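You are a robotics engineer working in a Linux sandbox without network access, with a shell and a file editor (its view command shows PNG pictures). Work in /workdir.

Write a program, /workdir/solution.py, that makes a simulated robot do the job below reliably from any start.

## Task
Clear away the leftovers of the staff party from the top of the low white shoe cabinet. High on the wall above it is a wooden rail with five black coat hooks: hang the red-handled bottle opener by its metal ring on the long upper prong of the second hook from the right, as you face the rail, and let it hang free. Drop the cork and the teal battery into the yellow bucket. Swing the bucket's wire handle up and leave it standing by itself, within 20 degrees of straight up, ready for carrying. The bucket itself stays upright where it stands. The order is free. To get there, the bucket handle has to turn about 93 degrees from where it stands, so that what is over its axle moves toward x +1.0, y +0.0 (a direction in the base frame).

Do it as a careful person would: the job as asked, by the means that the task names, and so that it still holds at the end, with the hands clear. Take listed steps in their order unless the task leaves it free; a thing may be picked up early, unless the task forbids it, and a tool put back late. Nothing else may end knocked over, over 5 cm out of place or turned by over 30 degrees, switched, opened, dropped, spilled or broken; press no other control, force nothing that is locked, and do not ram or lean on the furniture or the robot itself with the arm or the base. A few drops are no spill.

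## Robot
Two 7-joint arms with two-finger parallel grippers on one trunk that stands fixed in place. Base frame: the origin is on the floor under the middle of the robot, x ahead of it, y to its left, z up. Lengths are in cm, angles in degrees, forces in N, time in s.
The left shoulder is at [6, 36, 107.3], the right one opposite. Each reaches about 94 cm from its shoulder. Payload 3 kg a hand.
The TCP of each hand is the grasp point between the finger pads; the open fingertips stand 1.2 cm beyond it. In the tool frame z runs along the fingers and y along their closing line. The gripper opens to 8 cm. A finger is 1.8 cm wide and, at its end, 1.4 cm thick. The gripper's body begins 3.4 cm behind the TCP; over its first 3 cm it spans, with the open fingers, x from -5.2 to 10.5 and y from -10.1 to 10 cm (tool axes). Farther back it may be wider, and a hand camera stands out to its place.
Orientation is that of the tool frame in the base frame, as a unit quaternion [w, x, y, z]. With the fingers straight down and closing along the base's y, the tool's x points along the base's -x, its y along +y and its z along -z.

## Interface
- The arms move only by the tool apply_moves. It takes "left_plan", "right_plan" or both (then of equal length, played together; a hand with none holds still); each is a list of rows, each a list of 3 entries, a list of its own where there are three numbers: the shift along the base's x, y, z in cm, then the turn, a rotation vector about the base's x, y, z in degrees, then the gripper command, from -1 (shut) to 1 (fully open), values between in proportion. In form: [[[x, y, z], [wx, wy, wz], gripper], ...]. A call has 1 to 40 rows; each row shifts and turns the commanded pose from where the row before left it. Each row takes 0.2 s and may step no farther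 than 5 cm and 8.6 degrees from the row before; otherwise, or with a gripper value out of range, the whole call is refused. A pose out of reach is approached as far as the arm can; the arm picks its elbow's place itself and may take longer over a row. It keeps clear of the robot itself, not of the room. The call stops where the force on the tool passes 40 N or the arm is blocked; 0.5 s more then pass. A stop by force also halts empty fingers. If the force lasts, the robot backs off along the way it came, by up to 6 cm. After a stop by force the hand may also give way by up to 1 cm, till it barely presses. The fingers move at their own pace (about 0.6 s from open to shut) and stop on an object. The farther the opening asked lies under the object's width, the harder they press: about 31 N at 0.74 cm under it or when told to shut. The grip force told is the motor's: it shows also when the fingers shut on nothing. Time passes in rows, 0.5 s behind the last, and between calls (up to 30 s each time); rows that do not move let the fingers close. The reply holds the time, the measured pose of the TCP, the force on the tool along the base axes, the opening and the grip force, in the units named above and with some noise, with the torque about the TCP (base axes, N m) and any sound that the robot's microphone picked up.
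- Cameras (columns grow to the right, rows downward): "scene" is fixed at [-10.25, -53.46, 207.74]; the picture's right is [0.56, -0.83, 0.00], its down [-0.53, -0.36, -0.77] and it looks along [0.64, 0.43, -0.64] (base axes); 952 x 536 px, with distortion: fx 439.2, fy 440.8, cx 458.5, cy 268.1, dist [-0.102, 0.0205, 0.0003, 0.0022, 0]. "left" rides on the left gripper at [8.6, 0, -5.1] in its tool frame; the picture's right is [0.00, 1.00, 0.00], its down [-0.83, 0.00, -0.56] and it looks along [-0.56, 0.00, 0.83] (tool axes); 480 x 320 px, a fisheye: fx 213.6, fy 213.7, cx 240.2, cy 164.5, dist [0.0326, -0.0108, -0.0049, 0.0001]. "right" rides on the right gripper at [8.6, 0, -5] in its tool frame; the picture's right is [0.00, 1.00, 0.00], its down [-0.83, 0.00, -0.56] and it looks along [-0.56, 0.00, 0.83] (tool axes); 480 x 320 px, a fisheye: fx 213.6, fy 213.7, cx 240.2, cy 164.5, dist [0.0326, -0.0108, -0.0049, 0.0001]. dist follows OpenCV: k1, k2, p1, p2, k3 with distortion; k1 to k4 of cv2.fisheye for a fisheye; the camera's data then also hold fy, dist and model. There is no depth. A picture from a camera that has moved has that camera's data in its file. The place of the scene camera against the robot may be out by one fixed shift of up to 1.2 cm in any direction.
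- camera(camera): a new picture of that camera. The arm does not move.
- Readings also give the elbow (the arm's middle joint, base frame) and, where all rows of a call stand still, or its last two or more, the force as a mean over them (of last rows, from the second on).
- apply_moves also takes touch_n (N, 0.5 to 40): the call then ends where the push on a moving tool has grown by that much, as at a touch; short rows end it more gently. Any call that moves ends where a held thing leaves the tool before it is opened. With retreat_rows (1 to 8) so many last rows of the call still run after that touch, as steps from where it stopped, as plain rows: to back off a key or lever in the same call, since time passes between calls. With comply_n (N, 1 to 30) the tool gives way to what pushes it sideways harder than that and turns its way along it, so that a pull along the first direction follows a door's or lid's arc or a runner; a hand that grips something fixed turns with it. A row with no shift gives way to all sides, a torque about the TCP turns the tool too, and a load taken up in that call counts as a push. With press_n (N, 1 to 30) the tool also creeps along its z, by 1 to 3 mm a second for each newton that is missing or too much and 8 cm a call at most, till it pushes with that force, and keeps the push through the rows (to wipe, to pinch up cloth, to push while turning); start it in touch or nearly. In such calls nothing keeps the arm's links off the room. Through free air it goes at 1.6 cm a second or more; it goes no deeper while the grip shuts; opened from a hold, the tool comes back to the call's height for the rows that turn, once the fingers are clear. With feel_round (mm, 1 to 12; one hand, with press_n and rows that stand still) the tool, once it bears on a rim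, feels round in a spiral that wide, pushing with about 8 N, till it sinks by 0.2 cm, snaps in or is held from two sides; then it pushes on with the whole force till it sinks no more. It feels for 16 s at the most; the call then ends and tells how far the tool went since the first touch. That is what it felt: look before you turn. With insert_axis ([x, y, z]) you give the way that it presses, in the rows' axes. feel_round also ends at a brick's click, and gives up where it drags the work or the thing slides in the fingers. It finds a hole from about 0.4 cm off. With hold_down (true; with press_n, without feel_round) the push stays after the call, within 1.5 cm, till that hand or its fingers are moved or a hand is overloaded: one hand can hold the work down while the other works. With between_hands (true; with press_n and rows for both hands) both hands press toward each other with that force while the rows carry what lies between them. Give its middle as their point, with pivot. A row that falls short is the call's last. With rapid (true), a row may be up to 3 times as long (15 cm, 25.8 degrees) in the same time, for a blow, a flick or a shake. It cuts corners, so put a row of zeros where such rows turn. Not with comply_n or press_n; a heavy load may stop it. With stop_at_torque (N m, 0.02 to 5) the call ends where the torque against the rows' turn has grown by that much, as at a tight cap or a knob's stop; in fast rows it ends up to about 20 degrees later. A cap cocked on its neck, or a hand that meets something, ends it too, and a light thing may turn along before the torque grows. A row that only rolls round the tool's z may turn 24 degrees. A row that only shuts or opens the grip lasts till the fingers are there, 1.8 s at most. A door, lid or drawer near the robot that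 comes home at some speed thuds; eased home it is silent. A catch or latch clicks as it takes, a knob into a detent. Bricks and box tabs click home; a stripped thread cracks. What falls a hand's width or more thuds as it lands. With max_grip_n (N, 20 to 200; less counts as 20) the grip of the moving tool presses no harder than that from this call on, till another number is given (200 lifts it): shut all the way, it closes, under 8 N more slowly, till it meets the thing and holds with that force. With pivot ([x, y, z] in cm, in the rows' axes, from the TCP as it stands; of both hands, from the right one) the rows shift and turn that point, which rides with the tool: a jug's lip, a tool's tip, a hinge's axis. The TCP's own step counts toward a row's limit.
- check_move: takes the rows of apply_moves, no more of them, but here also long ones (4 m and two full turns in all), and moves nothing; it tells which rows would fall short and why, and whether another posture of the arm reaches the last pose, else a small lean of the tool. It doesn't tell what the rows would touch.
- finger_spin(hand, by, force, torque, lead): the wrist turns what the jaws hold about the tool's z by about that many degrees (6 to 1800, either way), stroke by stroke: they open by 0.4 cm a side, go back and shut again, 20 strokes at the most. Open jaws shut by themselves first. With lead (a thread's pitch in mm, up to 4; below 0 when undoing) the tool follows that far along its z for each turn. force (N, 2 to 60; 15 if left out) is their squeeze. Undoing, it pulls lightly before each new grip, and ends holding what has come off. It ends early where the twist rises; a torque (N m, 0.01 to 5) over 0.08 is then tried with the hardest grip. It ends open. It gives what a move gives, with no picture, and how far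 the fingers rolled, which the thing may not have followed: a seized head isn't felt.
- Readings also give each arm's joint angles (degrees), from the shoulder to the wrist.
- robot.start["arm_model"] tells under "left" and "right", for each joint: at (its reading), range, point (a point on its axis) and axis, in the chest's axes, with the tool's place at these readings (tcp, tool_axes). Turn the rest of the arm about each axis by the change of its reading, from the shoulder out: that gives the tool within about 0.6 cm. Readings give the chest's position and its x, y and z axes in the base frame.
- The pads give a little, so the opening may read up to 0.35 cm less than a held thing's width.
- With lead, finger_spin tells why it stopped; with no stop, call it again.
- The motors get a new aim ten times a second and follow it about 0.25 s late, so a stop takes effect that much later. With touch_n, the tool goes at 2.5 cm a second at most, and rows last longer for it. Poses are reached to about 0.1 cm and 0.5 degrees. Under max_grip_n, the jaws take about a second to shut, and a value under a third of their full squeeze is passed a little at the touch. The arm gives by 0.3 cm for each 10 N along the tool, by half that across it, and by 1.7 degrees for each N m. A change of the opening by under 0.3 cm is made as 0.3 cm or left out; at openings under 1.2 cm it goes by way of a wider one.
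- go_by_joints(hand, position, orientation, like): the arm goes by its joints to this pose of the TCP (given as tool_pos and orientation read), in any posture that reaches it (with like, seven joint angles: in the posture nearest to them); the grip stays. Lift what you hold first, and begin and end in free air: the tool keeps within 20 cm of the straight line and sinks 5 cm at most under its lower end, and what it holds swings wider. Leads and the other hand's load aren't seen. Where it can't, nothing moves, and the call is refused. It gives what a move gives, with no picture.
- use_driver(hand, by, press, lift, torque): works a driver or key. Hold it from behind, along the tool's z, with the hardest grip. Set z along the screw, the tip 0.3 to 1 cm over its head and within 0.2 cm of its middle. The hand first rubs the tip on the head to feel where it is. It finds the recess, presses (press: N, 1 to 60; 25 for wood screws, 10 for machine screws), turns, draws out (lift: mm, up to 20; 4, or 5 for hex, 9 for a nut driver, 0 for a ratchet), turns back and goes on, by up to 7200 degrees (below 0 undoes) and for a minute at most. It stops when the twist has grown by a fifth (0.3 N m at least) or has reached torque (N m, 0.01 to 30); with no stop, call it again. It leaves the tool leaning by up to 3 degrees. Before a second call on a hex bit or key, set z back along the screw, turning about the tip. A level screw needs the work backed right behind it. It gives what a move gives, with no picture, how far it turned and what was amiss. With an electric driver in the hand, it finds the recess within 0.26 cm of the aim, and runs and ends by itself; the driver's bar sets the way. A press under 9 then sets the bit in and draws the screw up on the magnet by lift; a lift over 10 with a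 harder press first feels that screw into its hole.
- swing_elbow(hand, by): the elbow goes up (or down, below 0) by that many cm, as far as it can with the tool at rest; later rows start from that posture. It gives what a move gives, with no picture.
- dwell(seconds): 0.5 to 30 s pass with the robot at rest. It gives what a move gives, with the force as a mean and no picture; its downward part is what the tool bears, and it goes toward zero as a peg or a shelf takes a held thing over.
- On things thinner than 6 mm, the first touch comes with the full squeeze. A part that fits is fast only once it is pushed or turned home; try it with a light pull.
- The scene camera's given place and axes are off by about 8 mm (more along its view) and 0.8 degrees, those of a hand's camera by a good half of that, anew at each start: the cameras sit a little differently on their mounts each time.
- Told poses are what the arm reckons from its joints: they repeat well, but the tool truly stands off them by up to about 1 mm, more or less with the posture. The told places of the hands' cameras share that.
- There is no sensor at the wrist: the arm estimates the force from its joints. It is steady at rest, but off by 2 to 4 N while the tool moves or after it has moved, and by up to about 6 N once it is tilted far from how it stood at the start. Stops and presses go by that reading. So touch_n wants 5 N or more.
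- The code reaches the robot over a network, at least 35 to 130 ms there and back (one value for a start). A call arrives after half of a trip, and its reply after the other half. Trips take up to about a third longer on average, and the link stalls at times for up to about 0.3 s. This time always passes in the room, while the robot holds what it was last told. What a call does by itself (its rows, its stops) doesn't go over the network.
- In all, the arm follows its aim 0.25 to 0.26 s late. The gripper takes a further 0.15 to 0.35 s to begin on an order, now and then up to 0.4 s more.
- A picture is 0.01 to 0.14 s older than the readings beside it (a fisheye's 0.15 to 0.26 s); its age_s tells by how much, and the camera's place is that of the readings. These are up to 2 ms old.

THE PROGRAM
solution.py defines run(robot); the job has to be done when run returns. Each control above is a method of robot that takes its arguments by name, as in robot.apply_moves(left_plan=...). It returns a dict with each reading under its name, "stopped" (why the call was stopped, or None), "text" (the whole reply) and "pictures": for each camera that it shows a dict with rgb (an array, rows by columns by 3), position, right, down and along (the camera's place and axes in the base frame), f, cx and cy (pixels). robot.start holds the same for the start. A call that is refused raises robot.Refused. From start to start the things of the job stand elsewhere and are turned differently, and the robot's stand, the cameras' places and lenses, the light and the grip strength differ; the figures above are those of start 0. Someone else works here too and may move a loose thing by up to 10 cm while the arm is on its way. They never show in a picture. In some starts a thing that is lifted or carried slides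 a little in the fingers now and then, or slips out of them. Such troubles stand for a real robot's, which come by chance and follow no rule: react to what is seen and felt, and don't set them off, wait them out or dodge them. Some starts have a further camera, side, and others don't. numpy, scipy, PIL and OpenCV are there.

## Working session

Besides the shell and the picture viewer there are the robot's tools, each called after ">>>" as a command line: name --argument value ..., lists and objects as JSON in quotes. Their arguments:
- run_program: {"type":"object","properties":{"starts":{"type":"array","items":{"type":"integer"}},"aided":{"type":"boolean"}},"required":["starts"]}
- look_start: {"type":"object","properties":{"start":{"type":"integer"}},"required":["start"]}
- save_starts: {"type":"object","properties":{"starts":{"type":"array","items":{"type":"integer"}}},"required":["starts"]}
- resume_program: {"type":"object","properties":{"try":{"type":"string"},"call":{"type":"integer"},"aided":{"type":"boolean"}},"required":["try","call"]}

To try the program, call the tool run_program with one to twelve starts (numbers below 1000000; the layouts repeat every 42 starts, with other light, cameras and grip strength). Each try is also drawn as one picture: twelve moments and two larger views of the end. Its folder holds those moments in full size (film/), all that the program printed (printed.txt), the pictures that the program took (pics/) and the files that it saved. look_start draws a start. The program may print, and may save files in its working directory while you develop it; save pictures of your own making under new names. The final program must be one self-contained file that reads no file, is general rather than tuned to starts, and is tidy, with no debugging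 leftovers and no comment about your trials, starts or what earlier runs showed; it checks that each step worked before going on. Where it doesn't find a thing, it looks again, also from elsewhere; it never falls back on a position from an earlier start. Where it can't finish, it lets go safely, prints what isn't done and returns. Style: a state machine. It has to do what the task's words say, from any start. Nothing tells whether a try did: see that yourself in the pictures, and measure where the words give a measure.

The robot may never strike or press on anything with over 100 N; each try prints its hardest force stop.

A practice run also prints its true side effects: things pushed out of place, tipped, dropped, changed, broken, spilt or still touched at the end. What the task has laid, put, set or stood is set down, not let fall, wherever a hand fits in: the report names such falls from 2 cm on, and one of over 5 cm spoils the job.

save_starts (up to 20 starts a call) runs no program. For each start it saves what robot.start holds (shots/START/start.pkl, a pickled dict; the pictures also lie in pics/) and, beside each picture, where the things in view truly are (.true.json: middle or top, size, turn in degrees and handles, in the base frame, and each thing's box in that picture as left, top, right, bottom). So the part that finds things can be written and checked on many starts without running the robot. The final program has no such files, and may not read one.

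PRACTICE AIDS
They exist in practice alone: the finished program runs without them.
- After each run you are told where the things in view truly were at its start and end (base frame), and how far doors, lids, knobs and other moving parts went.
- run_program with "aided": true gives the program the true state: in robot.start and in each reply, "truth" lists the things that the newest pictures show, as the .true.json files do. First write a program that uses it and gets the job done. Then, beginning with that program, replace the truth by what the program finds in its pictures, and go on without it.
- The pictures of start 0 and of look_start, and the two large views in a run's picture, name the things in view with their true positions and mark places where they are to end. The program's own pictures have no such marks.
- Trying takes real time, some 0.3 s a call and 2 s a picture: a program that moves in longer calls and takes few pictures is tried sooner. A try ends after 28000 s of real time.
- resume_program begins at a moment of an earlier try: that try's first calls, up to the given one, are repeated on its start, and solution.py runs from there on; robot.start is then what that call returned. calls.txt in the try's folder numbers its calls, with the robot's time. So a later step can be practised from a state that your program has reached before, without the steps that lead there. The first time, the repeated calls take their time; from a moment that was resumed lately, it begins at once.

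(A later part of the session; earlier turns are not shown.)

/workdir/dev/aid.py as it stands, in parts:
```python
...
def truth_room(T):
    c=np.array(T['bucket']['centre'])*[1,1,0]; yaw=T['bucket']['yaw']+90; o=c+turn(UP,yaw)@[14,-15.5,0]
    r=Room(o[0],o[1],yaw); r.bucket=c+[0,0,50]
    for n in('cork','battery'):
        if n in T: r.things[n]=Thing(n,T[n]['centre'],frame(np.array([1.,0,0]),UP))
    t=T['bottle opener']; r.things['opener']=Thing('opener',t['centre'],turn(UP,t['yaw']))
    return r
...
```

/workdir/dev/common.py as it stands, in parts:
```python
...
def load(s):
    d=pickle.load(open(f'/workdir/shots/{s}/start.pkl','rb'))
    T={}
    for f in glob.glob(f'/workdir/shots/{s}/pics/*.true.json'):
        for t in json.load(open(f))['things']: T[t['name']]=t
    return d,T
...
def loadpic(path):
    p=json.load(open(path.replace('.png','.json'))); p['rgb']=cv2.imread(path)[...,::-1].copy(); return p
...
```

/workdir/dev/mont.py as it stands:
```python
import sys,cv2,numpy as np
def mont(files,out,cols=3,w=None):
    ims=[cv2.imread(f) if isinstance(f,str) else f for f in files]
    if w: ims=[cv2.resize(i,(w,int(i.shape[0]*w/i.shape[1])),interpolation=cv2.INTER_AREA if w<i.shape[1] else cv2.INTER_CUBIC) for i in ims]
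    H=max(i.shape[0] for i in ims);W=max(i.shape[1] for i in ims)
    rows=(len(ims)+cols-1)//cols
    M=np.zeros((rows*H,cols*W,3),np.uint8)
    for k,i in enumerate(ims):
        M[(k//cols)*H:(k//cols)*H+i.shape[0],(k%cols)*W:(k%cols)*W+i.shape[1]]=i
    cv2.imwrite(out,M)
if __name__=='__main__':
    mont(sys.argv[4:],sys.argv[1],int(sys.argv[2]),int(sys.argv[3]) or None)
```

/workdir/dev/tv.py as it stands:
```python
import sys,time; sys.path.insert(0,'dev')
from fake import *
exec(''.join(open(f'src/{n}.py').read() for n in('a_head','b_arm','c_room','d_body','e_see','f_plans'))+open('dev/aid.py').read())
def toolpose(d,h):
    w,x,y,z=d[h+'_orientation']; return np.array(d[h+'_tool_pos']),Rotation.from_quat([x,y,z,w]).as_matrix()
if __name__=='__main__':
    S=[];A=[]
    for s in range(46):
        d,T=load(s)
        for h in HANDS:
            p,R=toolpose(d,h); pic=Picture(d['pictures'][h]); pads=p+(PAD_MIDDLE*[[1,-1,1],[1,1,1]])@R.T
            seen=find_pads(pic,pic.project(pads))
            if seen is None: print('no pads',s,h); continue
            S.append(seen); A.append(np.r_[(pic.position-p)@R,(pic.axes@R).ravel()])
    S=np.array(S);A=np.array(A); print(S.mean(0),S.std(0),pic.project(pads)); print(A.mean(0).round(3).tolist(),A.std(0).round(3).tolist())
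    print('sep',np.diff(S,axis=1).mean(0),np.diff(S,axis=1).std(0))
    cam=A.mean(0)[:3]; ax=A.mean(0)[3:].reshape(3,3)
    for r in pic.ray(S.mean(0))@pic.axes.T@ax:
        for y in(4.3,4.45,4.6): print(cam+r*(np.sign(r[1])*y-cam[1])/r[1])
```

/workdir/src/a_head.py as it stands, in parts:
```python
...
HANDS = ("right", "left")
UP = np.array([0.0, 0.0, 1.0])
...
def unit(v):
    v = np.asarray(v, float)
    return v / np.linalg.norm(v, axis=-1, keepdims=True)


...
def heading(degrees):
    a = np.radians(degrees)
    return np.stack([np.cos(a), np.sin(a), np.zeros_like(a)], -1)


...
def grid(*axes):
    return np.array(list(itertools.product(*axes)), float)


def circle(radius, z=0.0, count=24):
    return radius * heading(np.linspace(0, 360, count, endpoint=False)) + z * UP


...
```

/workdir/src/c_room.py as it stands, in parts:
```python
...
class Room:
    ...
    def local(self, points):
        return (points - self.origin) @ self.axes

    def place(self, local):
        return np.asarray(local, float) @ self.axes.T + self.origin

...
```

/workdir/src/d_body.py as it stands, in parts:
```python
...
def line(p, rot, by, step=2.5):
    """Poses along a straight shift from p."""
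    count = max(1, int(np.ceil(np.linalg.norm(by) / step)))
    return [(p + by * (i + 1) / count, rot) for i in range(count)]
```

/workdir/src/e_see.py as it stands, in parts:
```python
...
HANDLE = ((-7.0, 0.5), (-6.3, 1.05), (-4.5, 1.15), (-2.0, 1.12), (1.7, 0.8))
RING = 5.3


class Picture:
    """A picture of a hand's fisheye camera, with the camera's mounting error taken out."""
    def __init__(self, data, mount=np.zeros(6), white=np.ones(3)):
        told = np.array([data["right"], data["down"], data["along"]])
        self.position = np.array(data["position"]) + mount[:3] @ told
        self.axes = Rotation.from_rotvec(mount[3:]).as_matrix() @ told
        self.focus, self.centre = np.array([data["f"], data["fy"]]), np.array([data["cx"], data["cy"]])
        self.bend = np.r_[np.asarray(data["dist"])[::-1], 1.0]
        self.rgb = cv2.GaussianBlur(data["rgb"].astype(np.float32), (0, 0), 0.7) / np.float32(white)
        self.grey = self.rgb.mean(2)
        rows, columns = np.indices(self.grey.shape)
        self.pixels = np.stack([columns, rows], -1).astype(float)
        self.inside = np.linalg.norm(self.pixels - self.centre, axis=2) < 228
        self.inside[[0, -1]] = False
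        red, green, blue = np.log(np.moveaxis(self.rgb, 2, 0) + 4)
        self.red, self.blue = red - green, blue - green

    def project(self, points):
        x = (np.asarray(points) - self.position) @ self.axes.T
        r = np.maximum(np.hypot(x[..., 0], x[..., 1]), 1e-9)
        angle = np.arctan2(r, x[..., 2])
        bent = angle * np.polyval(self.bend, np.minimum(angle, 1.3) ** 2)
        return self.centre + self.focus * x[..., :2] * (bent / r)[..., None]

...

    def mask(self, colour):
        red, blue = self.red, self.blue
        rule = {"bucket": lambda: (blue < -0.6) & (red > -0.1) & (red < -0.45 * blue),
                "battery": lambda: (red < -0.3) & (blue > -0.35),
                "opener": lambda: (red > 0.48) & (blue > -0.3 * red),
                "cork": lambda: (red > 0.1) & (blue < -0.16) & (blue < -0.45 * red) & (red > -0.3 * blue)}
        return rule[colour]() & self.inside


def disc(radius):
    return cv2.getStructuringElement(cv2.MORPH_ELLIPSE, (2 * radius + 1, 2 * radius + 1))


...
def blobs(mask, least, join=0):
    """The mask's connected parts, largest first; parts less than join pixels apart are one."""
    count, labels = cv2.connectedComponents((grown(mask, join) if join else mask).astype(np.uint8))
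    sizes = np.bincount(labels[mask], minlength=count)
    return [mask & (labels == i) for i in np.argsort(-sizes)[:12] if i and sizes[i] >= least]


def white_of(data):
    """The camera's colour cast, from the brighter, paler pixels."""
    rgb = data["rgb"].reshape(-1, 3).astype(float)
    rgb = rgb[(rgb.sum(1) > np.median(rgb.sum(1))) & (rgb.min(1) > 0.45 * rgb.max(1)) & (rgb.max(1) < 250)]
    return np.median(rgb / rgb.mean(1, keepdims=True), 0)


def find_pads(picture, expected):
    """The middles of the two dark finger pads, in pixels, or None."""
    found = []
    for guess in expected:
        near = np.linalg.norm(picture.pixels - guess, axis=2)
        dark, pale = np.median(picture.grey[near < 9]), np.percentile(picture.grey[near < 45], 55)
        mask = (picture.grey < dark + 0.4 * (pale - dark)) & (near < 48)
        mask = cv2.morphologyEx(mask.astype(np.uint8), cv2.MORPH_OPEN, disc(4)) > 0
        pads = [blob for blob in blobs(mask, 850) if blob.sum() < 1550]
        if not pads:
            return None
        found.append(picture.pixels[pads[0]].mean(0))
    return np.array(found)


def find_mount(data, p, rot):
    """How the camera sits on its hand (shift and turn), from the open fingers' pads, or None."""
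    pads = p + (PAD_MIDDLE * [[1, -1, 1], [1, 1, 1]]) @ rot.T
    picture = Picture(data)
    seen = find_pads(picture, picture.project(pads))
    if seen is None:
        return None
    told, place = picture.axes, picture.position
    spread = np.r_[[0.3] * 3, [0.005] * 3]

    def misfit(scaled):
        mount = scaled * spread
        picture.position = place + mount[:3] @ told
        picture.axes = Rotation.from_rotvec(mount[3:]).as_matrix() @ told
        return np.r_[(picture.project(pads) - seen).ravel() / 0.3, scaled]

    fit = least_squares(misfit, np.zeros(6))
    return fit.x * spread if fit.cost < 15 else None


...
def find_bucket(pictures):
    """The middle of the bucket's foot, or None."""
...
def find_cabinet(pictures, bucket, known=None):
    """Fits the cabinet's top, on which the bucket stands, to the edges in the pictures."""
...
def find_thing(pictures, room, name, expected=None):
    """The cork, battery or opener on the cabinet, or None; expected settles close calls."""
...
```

View /tmp/m.png

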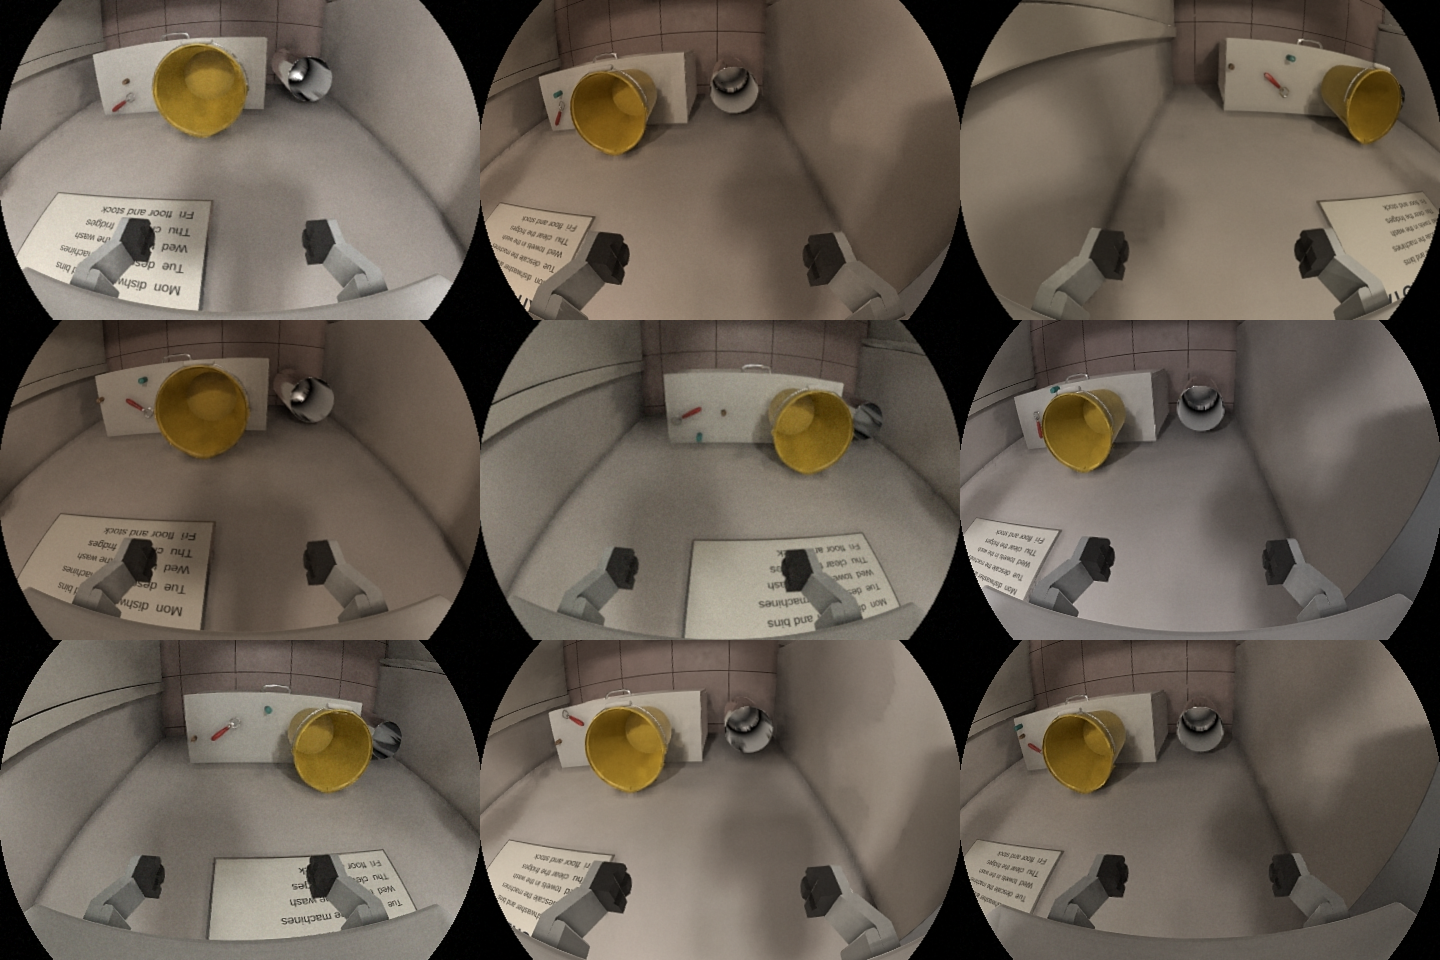

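```bash
cd /workdir; export OMP_NUM_THREADS=1 OPENBLAS_NUM_THREADS=1
python3 - <<'E'
s=open('src/e_see.py').read()
old=s[s.index('def find_pads'):s.index('def find_mount')]
new='''def find_pads(picture, expected):
    """The middles of the two dark finger pads, in pixels, or None."""
    found, smooth = [], cv2.blur(picture.grey, (11, 11))
    for guess in expected:
        near = np.linalg.norm(picture.pixels - guess, axis=2)
        dark, pale = smooth[near < 28].min(), np.percentile(picture.grey[near < 55], 50)
        mask = (picture.grey < dark + min(0.45 * (pale - dark), 0.9 * dark + 8)) & (near < 60)
        pads = blobs(cv2.morphologyEx(mask.astype(np.uint8), cv2.MORPH_OPEN, disc(4)) > 0, 650)
        if not pads or pads[0].sum() > 2000:
            return None
        found.append(picture.pixels[pads[0]].mean(0))
    return np.array(found)


'''
open('src/e_see.py','w').write(s.replace(old,new))
E
python3 dev/tv.py
cat > dev/tv2.py <<'E'
import sys; sys.path.insert(0,'dev')
from tv import *
for s in map(int,sys.argv[1:]):
    d,T=load(s); tr=truth_room(T); t0=time.time(); pics=[]; ms=[]
    for h in HANDS:
        m=find_mount(d['pictures'][h],*toolpose(d,h)); ms.append(m)
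        pics.append(Picture(d['pictures'][h],m if m is not None else np.zeros(6),white_of(d['pictures'][h])))
    b=find_bucket(pics); r=find_cabinet(pics,b) if b is not None else None
    out='%d mount %s %s'%(s,*[None if m is None else m[:3].round(1) for m in ms])
    out+=' bucket %s'%(None if b is None else (b-tr.bucket)[:2])
    if r is None: print(out,'NO ROOM'); continue
    out+=' room %s %.1f'%(tr.local(r.origin)[:2],r.yaw-tr.yaw); r.bucket=b
    for n in('cork','battery','opener'):
        t=find_thing(pics,r,n)
        if t is None or n not in tr.things: out+=' %s:%s'%(n[0],'none' if t is None else 'extra'); continue
        out+=' %s:%.1f'%(n[0],np.linalg.norm((t.centre-tr.things[n].centre)[:2]))+'/%.0f'%np.degrees(np.arccos(np.clip(t.along@tr.things[n].along,-1,1)))
    print(out,'%.1fs'%(time.time()-t0),flush=True)
E
python3 dev/tv2.py $(seq 0 45)
```

```text
[[146.31 249.03]
 [332.41 249.16]] [[6.66 6.23]
 [7.13 6.45]] [[141.91 254.13]
 [336.5  254.56]]
[8.625, -0.006, -4.976, -0.0, 1.0, -0.0, -0.827, -0.0, -0.562, -0.562, 0.0, 0.827] [0.051, 0.043, 0.073, 0.001, 0.0, 0.001, 0.001, 0.001, 0.001, 0.001, 0.001, 0.001]
sep [[186.1    0.14]] [[9.4  1.64]]
[ 0.53 -4.3   0.05]
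[ 0.25 -4.45  0.23]
[-0.03 -4.6   0.41]
[0.35 4.3  0.17]
[0.06 4.45 0.35]
[-0.23  4.6   0.53]
0 mount [ 0.2 -0.1  0.5] [-0.1  0.3  0.4] bucket None NO ROOM
1 mount [-0.3  0.2  0.4] [ 0.6 -0.  -0.4] bucket [1.17 0.36] room [0.39 0.46] -0.1 c:none b:none o:0.3/0 0.8s
2 mount [ 0.   0.3 -0.6] [-0.4  0.1  0.2] bucket [0.16 0.53] room [0.46 0.82] 0.4 c:none b:0.5/0 o:0.1/1 0.8s
3 mount [ 0.3  0.2 -0.3] [ 0.2 -0.1  0.1] bucket [0.5  0.02] room [-0.23  0.52] -0.0 c:none b:0.7/0 o:0.8/1 0.6s
4 mount [ 0.2 -0.2  0.4] [ 0.7  0.4 -0.5] bucket [-0.33 -0.27] room [ 0.17 -0.02] 0.0 c:none b:0.2/0 o:5.5/180 0.6s
5 mount [-0.3 -0.  -0. ] [-0.2  0.1  0.9] bucket None NO ROOM
6 mount [ 0.3 -0.2  0.8] [ 0.1  0.2 -0. ] bucket [-0.13  0.21] room [-0.15  0.58] -0.1 c:none b:0.7/0 o:5.2/180 0.7s
7 mount [ 0.6 -0.1  0.3] [-0.1 -0.4 -0.5] bucket None NO ROOM
8 mount [-0.3  0.1  0.1] [ 0.1  0.2 -0.4] bucket [ 0.47 -0.26] room [ 0.3  -0.38] -0.2 c:none b:0.4/0 o:1.0/1 0.6s
9 mount [ 0.  -0.5 -0.7] [0.2 0.3 1.4] bucket None NO ROOM
10 mount [-0.   0.2  0.5] [-0.   0.1 -0.6] bucket [0.23 0.05] room [0.71 0.32] 0.1 c:none b:0.1/0 o:0.3/0 0.6s
11 mount [ 0.4 -0.2  0.8] [-0.1  0.4 -0.3] bucket None NO ROOM
12 mount [-0.2 -0.3 -0.5] [0.  0.2 0.1] bucket [-0.3 -0.4] room [-0.29 -0.15] -0.0 c:32.6/0 b:1.0/0 o:1.0/3 0.8s
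13 mount [ 0.2 -0.1  0.1] [-0.4 -0.5 -0.4] bucket [0.15 0.24] room [0.81 0.04] -0.3 c:none b:0.7/0 o:0.2/0 0.6s
14 mount [-0.5  0.2  0.9] [ 0.6  0.3 -0.6] bucket [0.13 0.24] room [0.4  0.75] 0.0 c:none b:0.2/0 o:none 0.7s
15 mount [ 0.6 -0.3 -0.7] [ 0.   0.  -0.9] bucket None NO ROOM
16 mount [ 0.1 -0.2  0.1] [-0.2 -0.1  0.5] bucket [0.74 0.31] room [0.58 0.31] 0.4 c:none b:none o:none 0.6s
17 mount [-0.2  0.1  0.6] [ 0.7  0.4 -0.6] bucket None NO ROOM
18 mount [-0.   0.2 -0.5] [-0.1  0.  -1.2] bucket None NO ROOM
19 mount [ 0.   0.1 -0.1] [-0.   0.3 -0.2] bucket None NO ROOM
20 mount [-0.3  0.1  0.2] [ 0.4 -0.3 -0.8] bucket None NO ROOM
21 mount [-0.3  0.5 -0.9] [0.2 0.  0.4] bucket None NO ROOM
22 mount [0.2 0.2 0.2] [ 0.1 -0.   0.7] bucket [0.02 0.39] room [0.05 1.15] 0.2 c:none b:1.2/0 o:5.8/180 0.6s
23 mount [ 0.2 -0.2  0.6] [ 0.3 -0.1 -0.5] bucket [0.34 0.35] room [0.34 0.23] -0.0 c:none b:none o:0.6/2 0.6s
24 mount [-0.   0.3 -0.5] [0.4 0.1 0.4] bucket [ 1.15 -0.18] room [1.   0.18] 0.3 c:none b:none o:5.8/178 0.6s
25 mount [-0.  -0.1  0.9] [ 0.1 -0.1  0.2] bucket [ 0.37 -0.21] room [0.37 0.04] -0.0 c:none b:none o:1.1/1 0.6s
26 mount [ 0.3  0.4 -1. ] [-0.3  0.2 -0.5] bucket None NO ROOM
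27 mount [-0.3  0.1  0.2] [ 0.2  0.1 -0.5] bucket [0.12 0.62] room [0.34 1.28] -0.1 c:39.3/90 b:1.1/0 o:1.1/1 0.6s
28 mount [ 0.1 -0.5  0.3] [-0.2 -0.1 -0.7] bucket [-0.07  0.2 ] room [0.37 0.66] 0.4 c:none b:none o:0.4/1 0.7s
29 mount [-0.3 -0.  -0.2] [ 0.   0.2 -0.4] bucket [ 0.9  -0.04] room [0.51 0.62] 0.2 c:none b:none o:5.3/179 0.6s
30 mount [0.  0.2 0.2] [ 0.3 -0.2  0.3] bucket None NO ROOM
31 mount [-0.1 -0.1 -0.3] [ 0.2 -0.2 -0.1] bucket None NO ROOM
32 mount [ 0.2 -0.   0.1] [-0.4  0.3  0.8] bucket [0.01 0.39] room [0.52 0.68] 0.0 c:0.3/0 b:0.1/0 o:5.3/179 0.7s
33 mount [ 0.1 -0.5 -0.8] [ 0.3 -0.2  0.5] bucket [0.53 0.06] room [0.31 0.26] -0.3 c:none b:0.2/0 o:0.7/1 0.7s
34 mount [ 0.2 -0.4 -0.1] [ 0.2 -0.6 -0.4] bucket [0.1  0.25] room [0.33 0.35] -0.2 c:38.1/0 b:0.5/0 o:0.4/0 0.6s
35 mount [ 0.2 -0.4 -0.7] [ 0.2 -0.3  0.6] bucket None NO ROOM
36 mount [0.2 0.2 0.2] [0.2 0.1 0.3] bucket [-0.16 -0.07] room [0.34 0.18] -0.0 c:0.8/0 b:0.7/0 o:4.7/180 0.6s
37 mount [-0.3  0.4 -0.5] [ 0.2 -0.1  0.4] bucket [ 0.51 -0.21] room [-0.11  0.22] -0.2 c:54.9/90 b:none o:6.2/179 0.8s
38 mount [-0.   0.  -0.7] [-0.3 -0.1 -0.1] bucket None NO ROOM
39 mount [0.2 0.1 0.6] [-0.1  0.  -0.4] bucket [-0.12 -0.02] room [0.13 0.23] 0.0 c:none b:0.5/0 o:5.0/179 0.6s
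40 mount [ 0.2 -0.1  0.7] [ 0.   0.6 -0.3] bucket [0.3 0.4] room [ 0.63 -0.15] -0.4 c:none b:1.1/0 o:4.8/179 0.6s
41 mount [-0.2  0.7  0.4] [-0.  -0.1 -0.2] bucket [-0.1   0.06] room [-0.1   0.32] 0.0 c:none b:0.7/0 o:1.2/2 0.6s
42 mount [ 0.1 -0.2 -0.9] [0.2 0.4 0.9] bucket None NO ROOM
43 mount [-0.1 -0.3 -0.7] [0.1 0.  0.1] bucket [1.63 0.53] room [0.74 0.81] 0.0 c:none b:1.0/0 o:0.6/0 0.7s
44 mount [ 0.1 -0.1 -0.7] [-0.   0.5  0.5] bucket [-0.29  0.17] room [-0.17  0.54] 0.2 c:none b:0.8/0 o:4.9/179 0.6s
45 mount [-0.4 -0.2  0.5] None bucket None NO ROOM
```

```bash
cd /workdir; export OMP_NUM_THREADS=1 OPENBLAS_NUM_THREADS=1
cat > dev/tv3.py <<'E'
import sys; sys.path.insert(0,'dev')
from tv import *
from mont import mont
ims=[]
for s in map(int,sys.argv[1:]):
    d,T=load(s)
    for h in HANDS:
        pic=Picture(d['pictures'][h],np.zeros(6),white_of(d['pictures'][h]))
        im=np.clip(pic.rgb*1.3,0,255).astype(np.uint8)[...,::-1].copy()
        for n,c in(('cork',(255,0,255)),('bucket',(255,0,0)),('battery',(0,255,0)),('opener',(0,255,255))):
            m=pic.mask(n); im[m]=0.5*im[m]+0.5*np.array(c)
        ims.append(im[:210])
mont(ims,'/tmp/m.png',4)
E
python3 dev/tv3.py 0 5 7 9 18 19 12 27
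```

```text
(no output)
```

View /tmp/m.png

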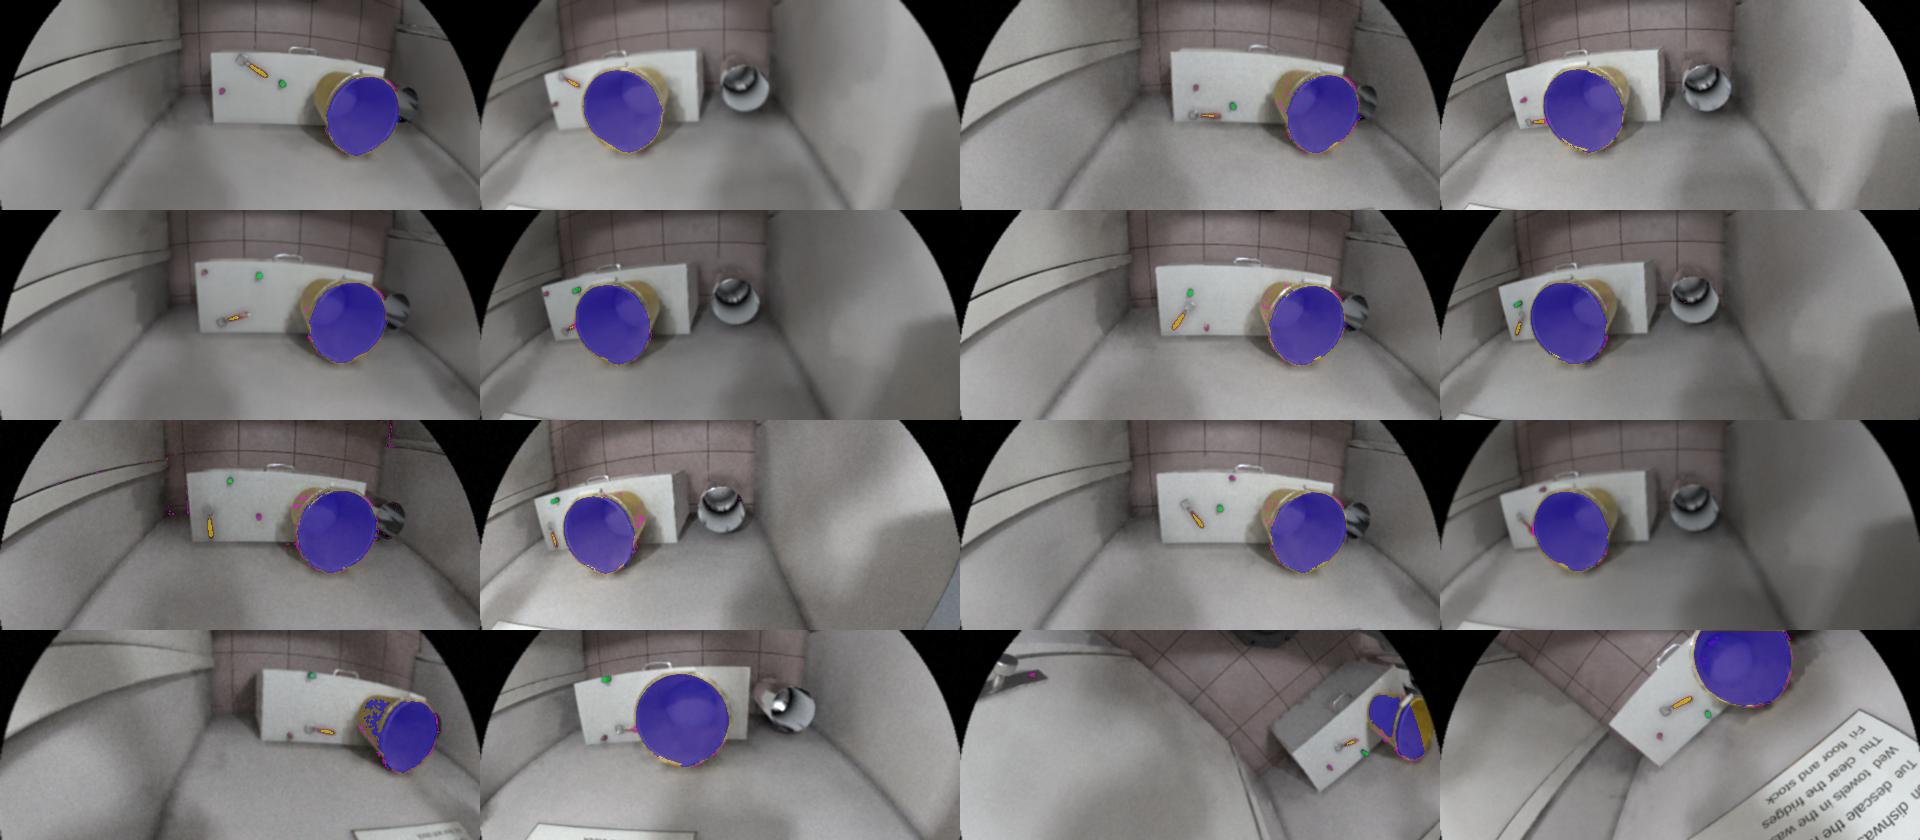

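```bash
cd /workdir; export OMP_NUM_THREADS=1 OPENBLAS_NUM_THREADS=1
cat > dev/tv4.py <<'E'
import sys; sys.path.insert(0,'dev')
from tv import *
import matplotlib; matplotlib.use('Agg'); import matplotlib.pyplot as plt
D={k:[] for k in('cork','battery','opener','top','wall','floor','bout','bin')}
for s in range(46):
    d,T=load(s); r=truth_room(T)
    for h in HANDS:
        m=find_mount(d['pictures'][h],*toolpose(d,h))
        pic=Picture(d['pictures'][h],m if m is not None else np.zeros(6),white_of(d['pictures'][h]))
        def at(P,k,best=None):
            uv=pic.project(P).round().astype(int)
            if not(3<uv[0]<476 and 3<uv[1]<316) or not pic.inside[uv[1],uv[0]]: return
            if k not in('bout','bin'):
                t=np.linspace(0,1,60)[:,None]; ray=P+(pic.position-P)*t; off=ray-r.bucket
                if np.any((np.hypot(off[:,0],off[:,1])<16)&(off[:,2]<28)): return
            sl=np.s_[uv[1]-2:uv[1]+3,uv[0]-2:uv[0]+3]; R,B,G=pic.red[sl].ravel(),pic.blue[sl].ravel(),pic.grey[sl].ravel()
            i=12 if best is None else np.argmax(best(R,B))
            D[k].append((R[i],B[i],G[i]))
        if 'cork' in r.things: at(r.things['cork'].centre,'cork',lambda R,B:R-B)
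        if 'battery' in r.things: at(r.things['battery'].centre,'battery',lambda R,B:-R)
        o=r.things['opener']; at(o.centre-3*o.along,'opener',lambda R,B:R)
        for u,v in((-3,-35),(-28,-35),(-15,-20)): at(r.place([u,v,50]),'top')
        for z in (60,90): at(r.place([1,-40,z]),'wall')
        at(r.place([-50,-20,0]),'floor'); at(r.place([-20,-55,0]),'floor')
        w=unit((pic.position-r.bucket)*[1,1,0])
        if np.linalg.norm((pic.position-r.bucket)[:2])>35: at(r.bucket+11.5*w+8*UP,'bout')
        at(r.bucket+26*UP,'bin')
plt.figure(figsize=(13,10))
for k,v in D.items(): v=np.array(v); plt.scatter(v[:,0],v[:,1],label=k,s=12); print(k,len(v),np.percentile(v,[2,50,98],axis=0).T.round(2).tolist())
plt.legend(); plt.grid(); plt.ylim(-1.6,0.4); plt.savefig('/tmp/m.png',dpi=90)
E
python3 dev/tv4.py
```

```text
Traceback (most recent call last):
  File "/workdir/dev/tv4.py", line 3, in <module>
    import matplotlib; matplotlib.use('Agg'); import matplotlib.pyplot as plt
    ^^^^^^^^^^^^^^^^^
ModuleNotFoundError: No module named 'matplotlib'
```

```bash
cd /workdir; export OMP_NUM_THREADS=1 OPENBLAS_NUM_THREADS=1
python3 - <<'E'
s=open('dev/tv4.py').read()
s=s.replace("import matplotlib; matplotlib.use('Agg'); import matplotlib.pyplot as plt\n","")
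s=s[:s.index('plt.figure')]+'''
im=np.full((900,1200,3),255,np.uint8); f=lambda r,b:(int((r+1)*500),int((0.4-b)*500))
for x in np.arange(-1,1.4,0.2): cv2.line(im,f(x,1),f(x,-2),(220,220,220)); cv2.putText(im,'%.1f'%x,f(x,0.35),0,0.4,(0,0,0))
for y in np.arange(-1.4,0.4,0.2): cv2.line(im,f(-1,y),f(2,y),(220,220,220)); cv2.putText(im,'%.1f'%y,f(-1,y),0,0.4,(0,0,0))
C=[(0,80,160),(160,160,0),(0,0,255),(0,0,0),(150,150,150),(200,0,200),(0,200,0),(0,200,255)]
for (k,v),c in zip(D.items(),C):
    v=np.array(v); print(k,len(v),np.percentile(v,[2,50,98],axis=0).T.round(2).tolist())
    for r,b,g in v: cv2.circle(im,f(r,b),3,c,-1)
cv2.imwrite('/tmp/m.png',im)
'''
open('dev/tv4.py','w').write(s)
E
python3 dev/tv4.py
```

```text
cork 80 [[0.12, 0.16, 0.23], [-0.31, -0.2, -0.14], [33.45, 56.24, 79.11]]
battery 74 [[-0.63, -0.47, -0.33], [-0.03, 0.01, 0.03], [36.35, 62.52, 93.73]]
opener 74 [[0.52, 0.68, 0.8], [-0.1, -0.04, 0.01], [39.8, 59.3, 76.27]]
top 247 [[-0.03, -0.01, 0.14], [-0.03, 0.0, 0.02], [78.04, 126.07, 157.12]]
wall 178 [[-0.0, 0.01, 0.03], [-0.03, -0.0, 0.02], [82.54, 104.17, 134.44]]
floor 178 [[-0.03, 0.09, 0.12], [-0.05, 0.0, 0.03], [44.19, 81.54, 156.47]]
bout 70 [[0.09, 0.11, 0.16], [-0.8, -0.43, -0.34], [53.67, 74.28, 105.71]]
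bin 87 [[0.16, 0.2, 0.22], [-1.3, -1.07, -0.78], [50.69, 71.22, 101.46]]
```

View /tmp/m.png

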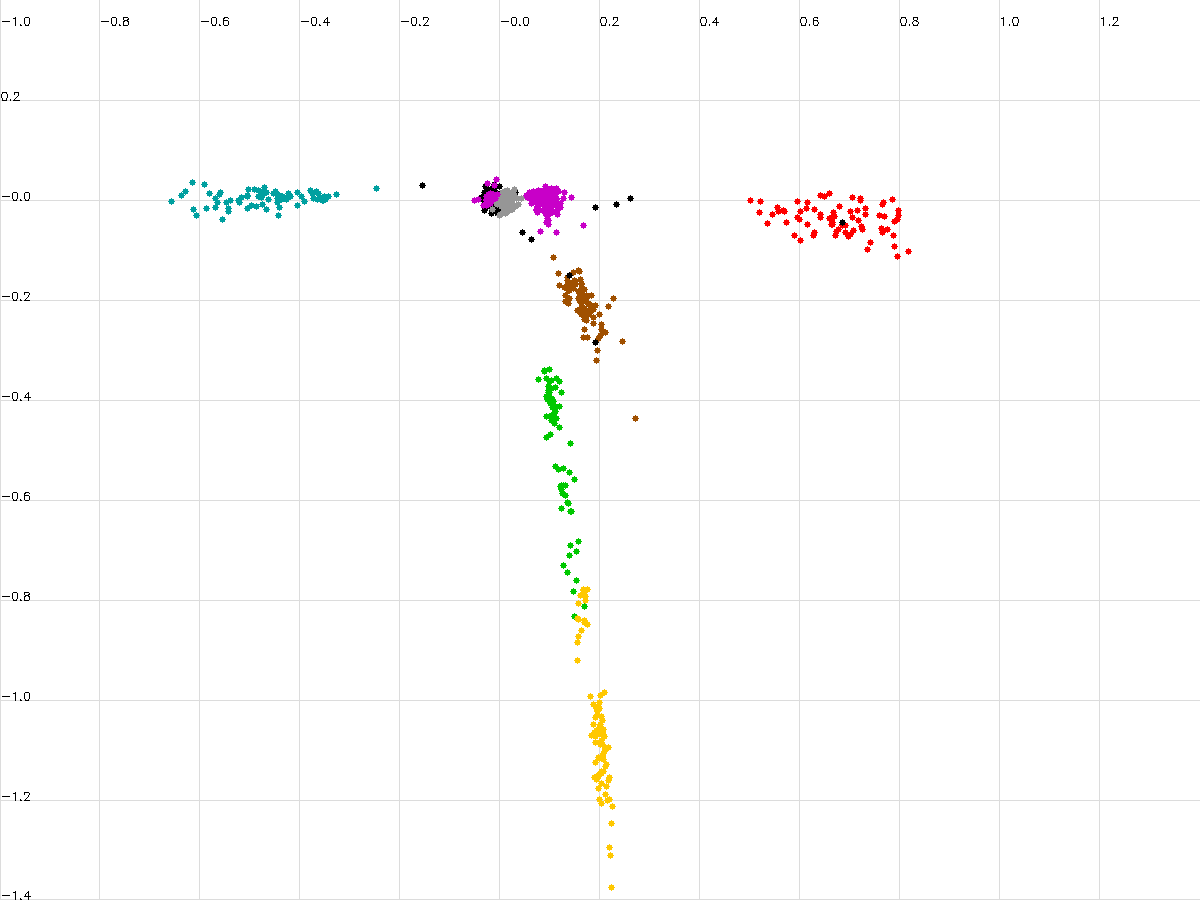

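```bash
cd /workdir; export OMP_NUM_THREADS=1 OPENBLAS_NUM_THREADS=1
python3 - <<'E'
s=open('src/e_see.py').read()
old=s[s.index('    def mask(self'):s.index('def disc')]
new='''    def mask(self, name):
        hue, spread, least = COLOURS[name]
        return (np.abs((self.hue - hue + 180) % 360 - 180) < spread) & (self.strength > least) & self.inside


'''
s=s.replace(old,new)
s=s.replace("        self.red, self.blue = red - green, blue - green\n","        self.hue = np.degrees(np.arctan2(green - blue, red - green))\n        self.strength = np.hypot(green - blue, red - green)\n")
s=s.replace("RING = 5.3\n","""RING = 5.3
# Hue, its spread and least strength, from the logarithms of red and blue against green.
COLOURS = {"opener": (2, 18, 0.3), "cork": (48, 17, 0.13), "bucket": (80, 15, 0.23), "battery": (180, 25, 0.18)}
""")
open('src/e_see.py','w').write(s)
E
python3 dev/tv2.py $(seq 0 45) | cut -d' ' -f1,8- | sed 's/.*bucket/bucket/' | cat -n; grep -n "TRUTH bottle" runs/007_start11/printed.txt runs/004_start0/printed.txt | head -20
```

```text
     1	bucket [0.58 0.07] room [0.59 0.32] 0.0 c:0.3/0 b:0.5/0 o:0.1/1 0.8s
     2	bucket [ 0.54 -0.22] room [0.42 0.36] -0.2 c:0.3/0 b:0.1/0 o:0.3/0 0.7s
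     3	bucket [0.2 0.4] room [0.56 0.72] 0.2 c:0.4/0 b:0.5/0 o:0.1/1 0.6s
     4	bucket [ 0.1 -0. ] room [-0.14  0.49] 0.0 c:0.8/0 b:0.6/0 o:0.8/3 0.7s
     5	bucket [-0.3 -0.3] room [ 0.21 -0.05] 0.0 c:0.7/0 b:0.3/0 o:5.5/179 0.7s
     6	bucket [0.22 0.07] room [0.22 0.55] -0.0 c:0.4/0 b:0.2/0 o:0.5/2 0.7s
     7	bucket [0.11 0.23] room [-0.08  0.61] -0.2 c:1.0/0 b:0.7/0 o:0.9/1 0.7s
     8	bucket [ 0.37 -0.05] room [0.39 0.2 ] -0.4 c:0.2/0 b:0.2/0 o:3.5/174 0.7s
     9	bucket [ 0.55 -0.19] room [ 0.35 -0.45] -0.4 c:0.6/0 b:0.7/0 o:0.8/0 0.7s
    10	bucket [ 1.17 -0.03] room [1.42 0.22] -0.0 c:0.8/0 b:0.9/0 o:1.1/1 0.7s
    11	bucket [0.23 0.06] room [0.73 0.56] -0.0 c:0.2/0 b:0.2/0 o:0.3/0 0.7s
    12	bucket [ 0.09 -0.01] room [-0.04  0.17] -0.2 c:0.6/0 b:0.5/0 o:0.6/2 0.7s
    13	bucket [-0.37 -0.34] room [-0.14  0.14] -0.1 c:1.0/0 b:0.9/0 o:1.1/0 0.6s
    14	bucket [0.11 0.21] room [0.73 0.21] -0.0 c:0.2/0 b:0.3/0 o:0.1/1 0.7s
    15	bucket [0.1  0.28] room [0.48 0.84] 0.2 c:0.4/0 b:0.4/0 o:0.6/1 0.7s
    16	bucket [0.47 0.01] room [0.47 0.45] -0.1 c:none b:0.3/0 o:0.3/2 0.6s
    17	bucket [ 0.34 -0.04] room [0.61 0.3 ] 0.4 c:0.1/0 b:0.3/0 o:0.2/2 0.6s
    18	bucket [0.26 0.06] room [0.03 0.56] -0.0 c:0.3/0 b:0.3/0 o:4.9/178 0.6s
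    19	bucket [0.26 0.03] room [0.26 0.53] 0.0 c:extra b:0.2/0 o:0.3/2 0.7s
    20	bucket [0.21 0.04] room [0.21 0.29] -0.0 c:0.4/0 b:0.2/0 o:5.3/180 0.6s
    21	bucket [-0.28  0.51] room [-0.36  0.46] -0.5 c:extra b:0.9/0 o:1.0/1 0.6s
    22	bucket [ 0.44 -0.04] room [0.44 0.21] -0.0 c:none b:0.1/0 o:0.4/1 0.6s
    23	bucket [-0.07  0.35] room [0.1  1.09] -0.0 c:1.1/0 b:0.7/0 o:0.8/1 0.7s
    24	bucket [0.28 0.28] room [0.43 0.33] -0.2 c:none b:0.3/0 o:0.2/2 0.6s
    25	bucket [ 0.76 -0.2 ] room [0.85 0.22] 0.4 c:1.4/0 b:0.8/0 o:5.7/179 0.7s
    26	bucket [ 0.3  -0.18] room [0.32 0.06] -0.0 c:0.5/0 b:0.4/0 o:1.1/3 0.7s
    27	bucket [ 0.56 -0.28] room [ 0.81 -0.03] 0.0 c:0.5/0 b:0.6/0 o:0.6/1 0.7s
    28	bucket [0.15 0.62] room [0.31 1.25] -0.1 c:1.6/0 b:0.8/0 o:0.8/1 0.7s
    29	bucket [-0.06  0.22] room [0.35 0.73] 0.5 c:0.2/0 b:0.2/0 o:0.2/1 0.7s
    30	bucket [0.56 0.14] room [0.56 0.64] 0.0 c:0.7/0 b:0.6/0 o:5.2/179 0.7s
    31	bucket [ 0.22 -0.27] room [ 0.47 -0.  ] -0.0 c:0.5/0 b:0.4/0 o:0.3/2 0.7s
    32	bucket [0.24 0.01] room [0.43 0.24] -0.1 c:0.4/0 b:0.1/0 o:0.2/0 0.7s
    33	bucket [0.09 0.39] room [0.59 0.64] 0.0 c:0.1/0 b:0.2/0 o:5.4/179 0.7s
    34	bucket [0.3  0.03] room [0.31 0.22] -0.4 c:0.6/0 b:0.2/0 o:0.6/2 0.7s
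    35	bucket [0.21 0.26] room [0.33 0.38] -0.1 c:0.2/0 b:0.2/0 o:0.3/2 0.7s
    36	bucket [ 0.39 -0.08] room [0.38 0.42] -0.0 c:0.3/0 b:0.3/0 o:0.4/0 0.7s
    37	bucket [-0.07 -0.07] room [0.43 0.19] 0.0 c:0.5/0 b:0.6/0 o:4.7/178 0.7s
    38	bucket [ 0.18 -0.17] room [-0.1   0.31] -0.1 c:0.7/0 b:0.8/0 o:6.2/179 0.7s
    39	bucket [-0.26 -0.03] room [-0.45  0.46] -0.0 c:none b:0.7/0 o:6.1/179 0.7s
    40	bucket [-0.15 -0.02] room [0.1  0.48] 0.0 c:0.3/0 b:0.5/0 o:0.5/1 0.7s
    41	bucket [0.45 0.41] room [ 0.6 -0.1] -0.3 c:1.0/0 b:0.3/0 o:4.9/179 0.7s
    42	bucket [-0.14 -0.05] room [-0.14  0.42] 0.0 c:0.8/0 b:0.6/0 o:1.1/1 0.7s
    43	bucket [0.18 0.4 ] room [0.18 0.89] 0.0 c:0.6/0 b:0.6/0 o:5.2/178 0.7s
    44	bucket [1.13 0.11] room [0.71 0.75] 0.1 c:0.6/0 b:0.7/0 o:0.6/0 0.7s
    45	bucket [-0.31  0.18] room [-0.19  0.6 ] 0.3 c:0.7/0 b:1.0/0 o:0.7/2 0.7s
    46	bucket [0.25 0.08] room [0.03 0.08] 0.0 c:0.5/0 b:0.4/0 o:0.6/2 0.7s
runs/007_start11/printed.txt:6:   TRUTH bottle opener {'centre': [74.6, -41.9, 51.2], 'size': [14.0, 4.1, 2.3], 'yaw': -70.0, 'tilt': 0, 'foot_top_z': [50.0, 52.3]}
runs/007_start11/printed.txt:8:   TRUTH bottle opener {'centre': [72.8, -41.9, 51.2], 'size': [14.0, 4.1, 2.3], 'yaw': -67.0, 'tilt': 0, 'foot_top_z': [50.0, 52.3]}
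runs/007_start11/printed.txt:10:   TRUTH bottle opener {'centre': [70.9, -41.9, 51.1], 'size': [14.0, 4.1, 2.3], 'yaw': -66.0, 'tilt': 1, 'foot_top_z': [50.0, 52.3]}
runs/007_start11/printed.txt:11:   TRUTH bottle opener {'centre': [70.9, -41.9, 51.2], 'size': [14.0, 4.1, 2.3], 'yaw': -66.0, 'tilt': 0, 'foot_top_z': [50.0, 52.3]}
```

```bash
cd /workdir; export OMP_NUM_THREADS=1 OPENBLAS_NUM_THREADS=1
cat > dev/tv5.py <<'E'
import sys; sys.path.insert(0,'dev')
from tv import *
from mont import mont
from s4 import grid as ggrid
def runpic(run,s,n,h='right'):
    d,T=load(s); m=find_mount(d['pictures'][h],*toolpose(d,h))
    return Picture(loadpic(f'runs/{run}/pics/{n:03d}_{h}.png'),m,white_of(d['pictures'][h])),loadpic(f'runs/{run}/pics/{n:03d}_{h}.png')
def orth(pic,raw,o,ex,ey,xr,yr,res,gain=1.0,st=1):
    xs=np.arange(xr[0],xr[1],res); ys=np.arange(yr[0],yr[1],res)
    P=np.array(o)+xs[None,:,None]*np.array(ex)+ys[:,None,None]*np.array(ey); uv=pic.project(P).astype(np.float32)
    return ggrid(cv2.remap(raw['rgb'],uv[...,0],uv[...,1],cv2.INTER_CUBIC)*gain,xr,yr,res,st)
if __name__=='__main__':
    ims=[]
    for run,s,n,c,yaw in(('004_start0',0,34,[60.4,-31.4,51.15],-122),('004_start0',0,32,[60.4,-31.4,51.15],-122),('007_start11',11,28,[70.9,-41.9,51.15],-66),('007_start11',11,32,[70.9,-41.9,51.15],-66)):
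        pic,raw=runpic(run,s,n); print(pic.position-c)
        ims.append(orth(pic,raw,c,heading(yaw),heading(yaw-90),(-8.5,8.5),(-3.5,3.5),0.02,0.85))
    mont(ims,'/tmp/m.png',2)
E
python3 dev/tv5.py
```

```text
[-6.98 -0.32  9.33]
[-8.81 -0.38 15.45]
[-10.08   3.16  10.97]
[-13.26  -0.09   7.85]
```

View /tmp/m.png

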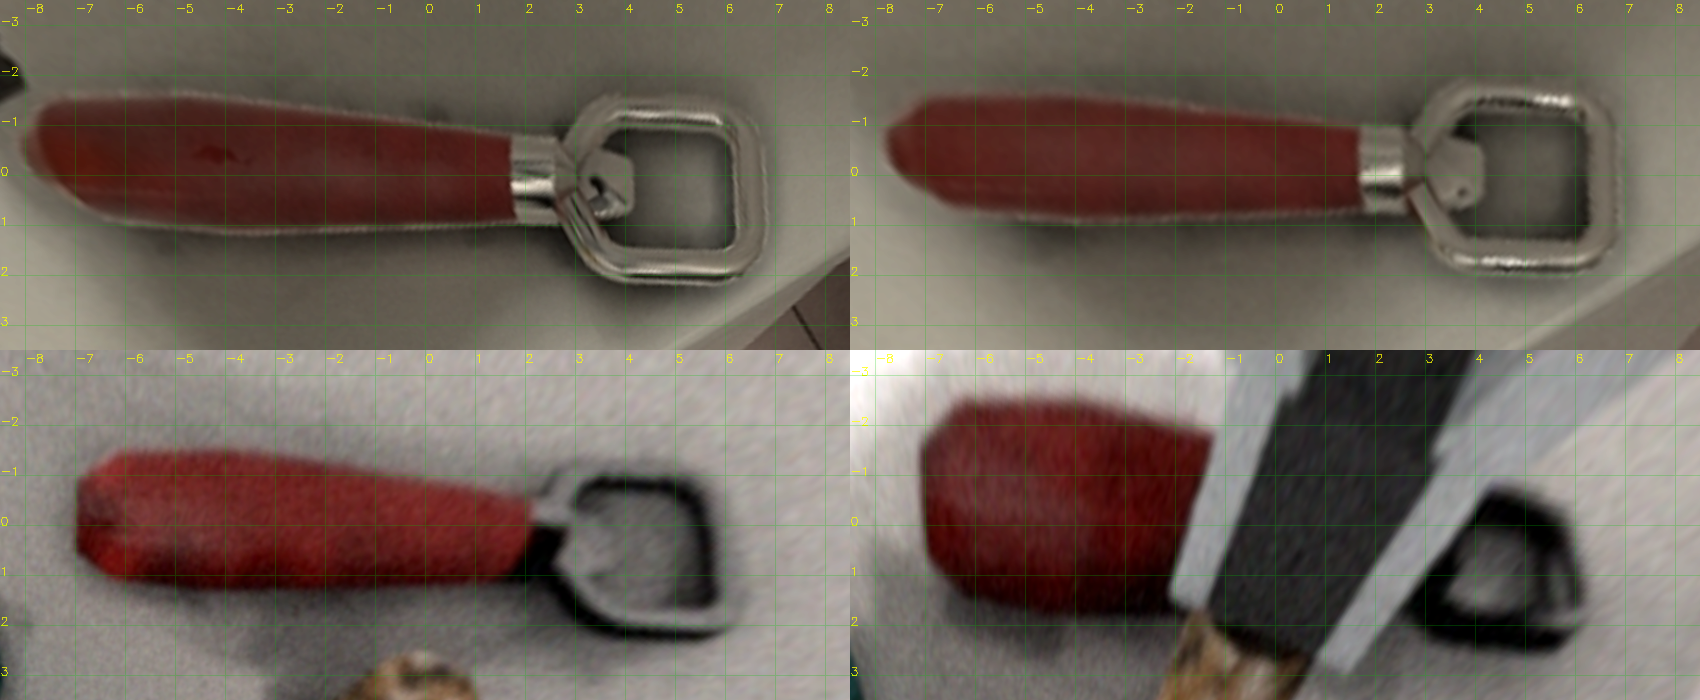

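```bash
cd /workdir; export OMP_NUM_THREADS=1 OPENBLAS_NUM_THREADS=1
cat > dev/tv6.py <<'E'
import sys; sys.path.insert(0,'dev')
from tv5 import *
ims=[]
for run,s,n,c,yaw in(('004_start0',0,34,[60.4,-31.4,50.82],-122),('004_start0',0,32,[60.4,-31.4,50.82],-122),('004_start0',0,30,[60.4,-31.4,50.82],-122),('007_start11',11,28,[70.9,-41.9,50.82],-66)):
    pic,raw=runpic(run,s,n); print(pic.position-c)
    ims.append(orth(pic,raw,c,unit(heading(yaw)-0.073*UP),heading(yaw-90),(-8.5,8.5),(-3.5,3.5),0.02,0.85))
mont(ims,'/tmp/m.png',2)
E
python3 dev/tv6.py
```

```text
[-6.98 -0.32  9.66]
[-8.81 -0.38 15.78]
[-10.93  -0.32  33.8 ]
[-10.08   3.16  11.3 ]
```

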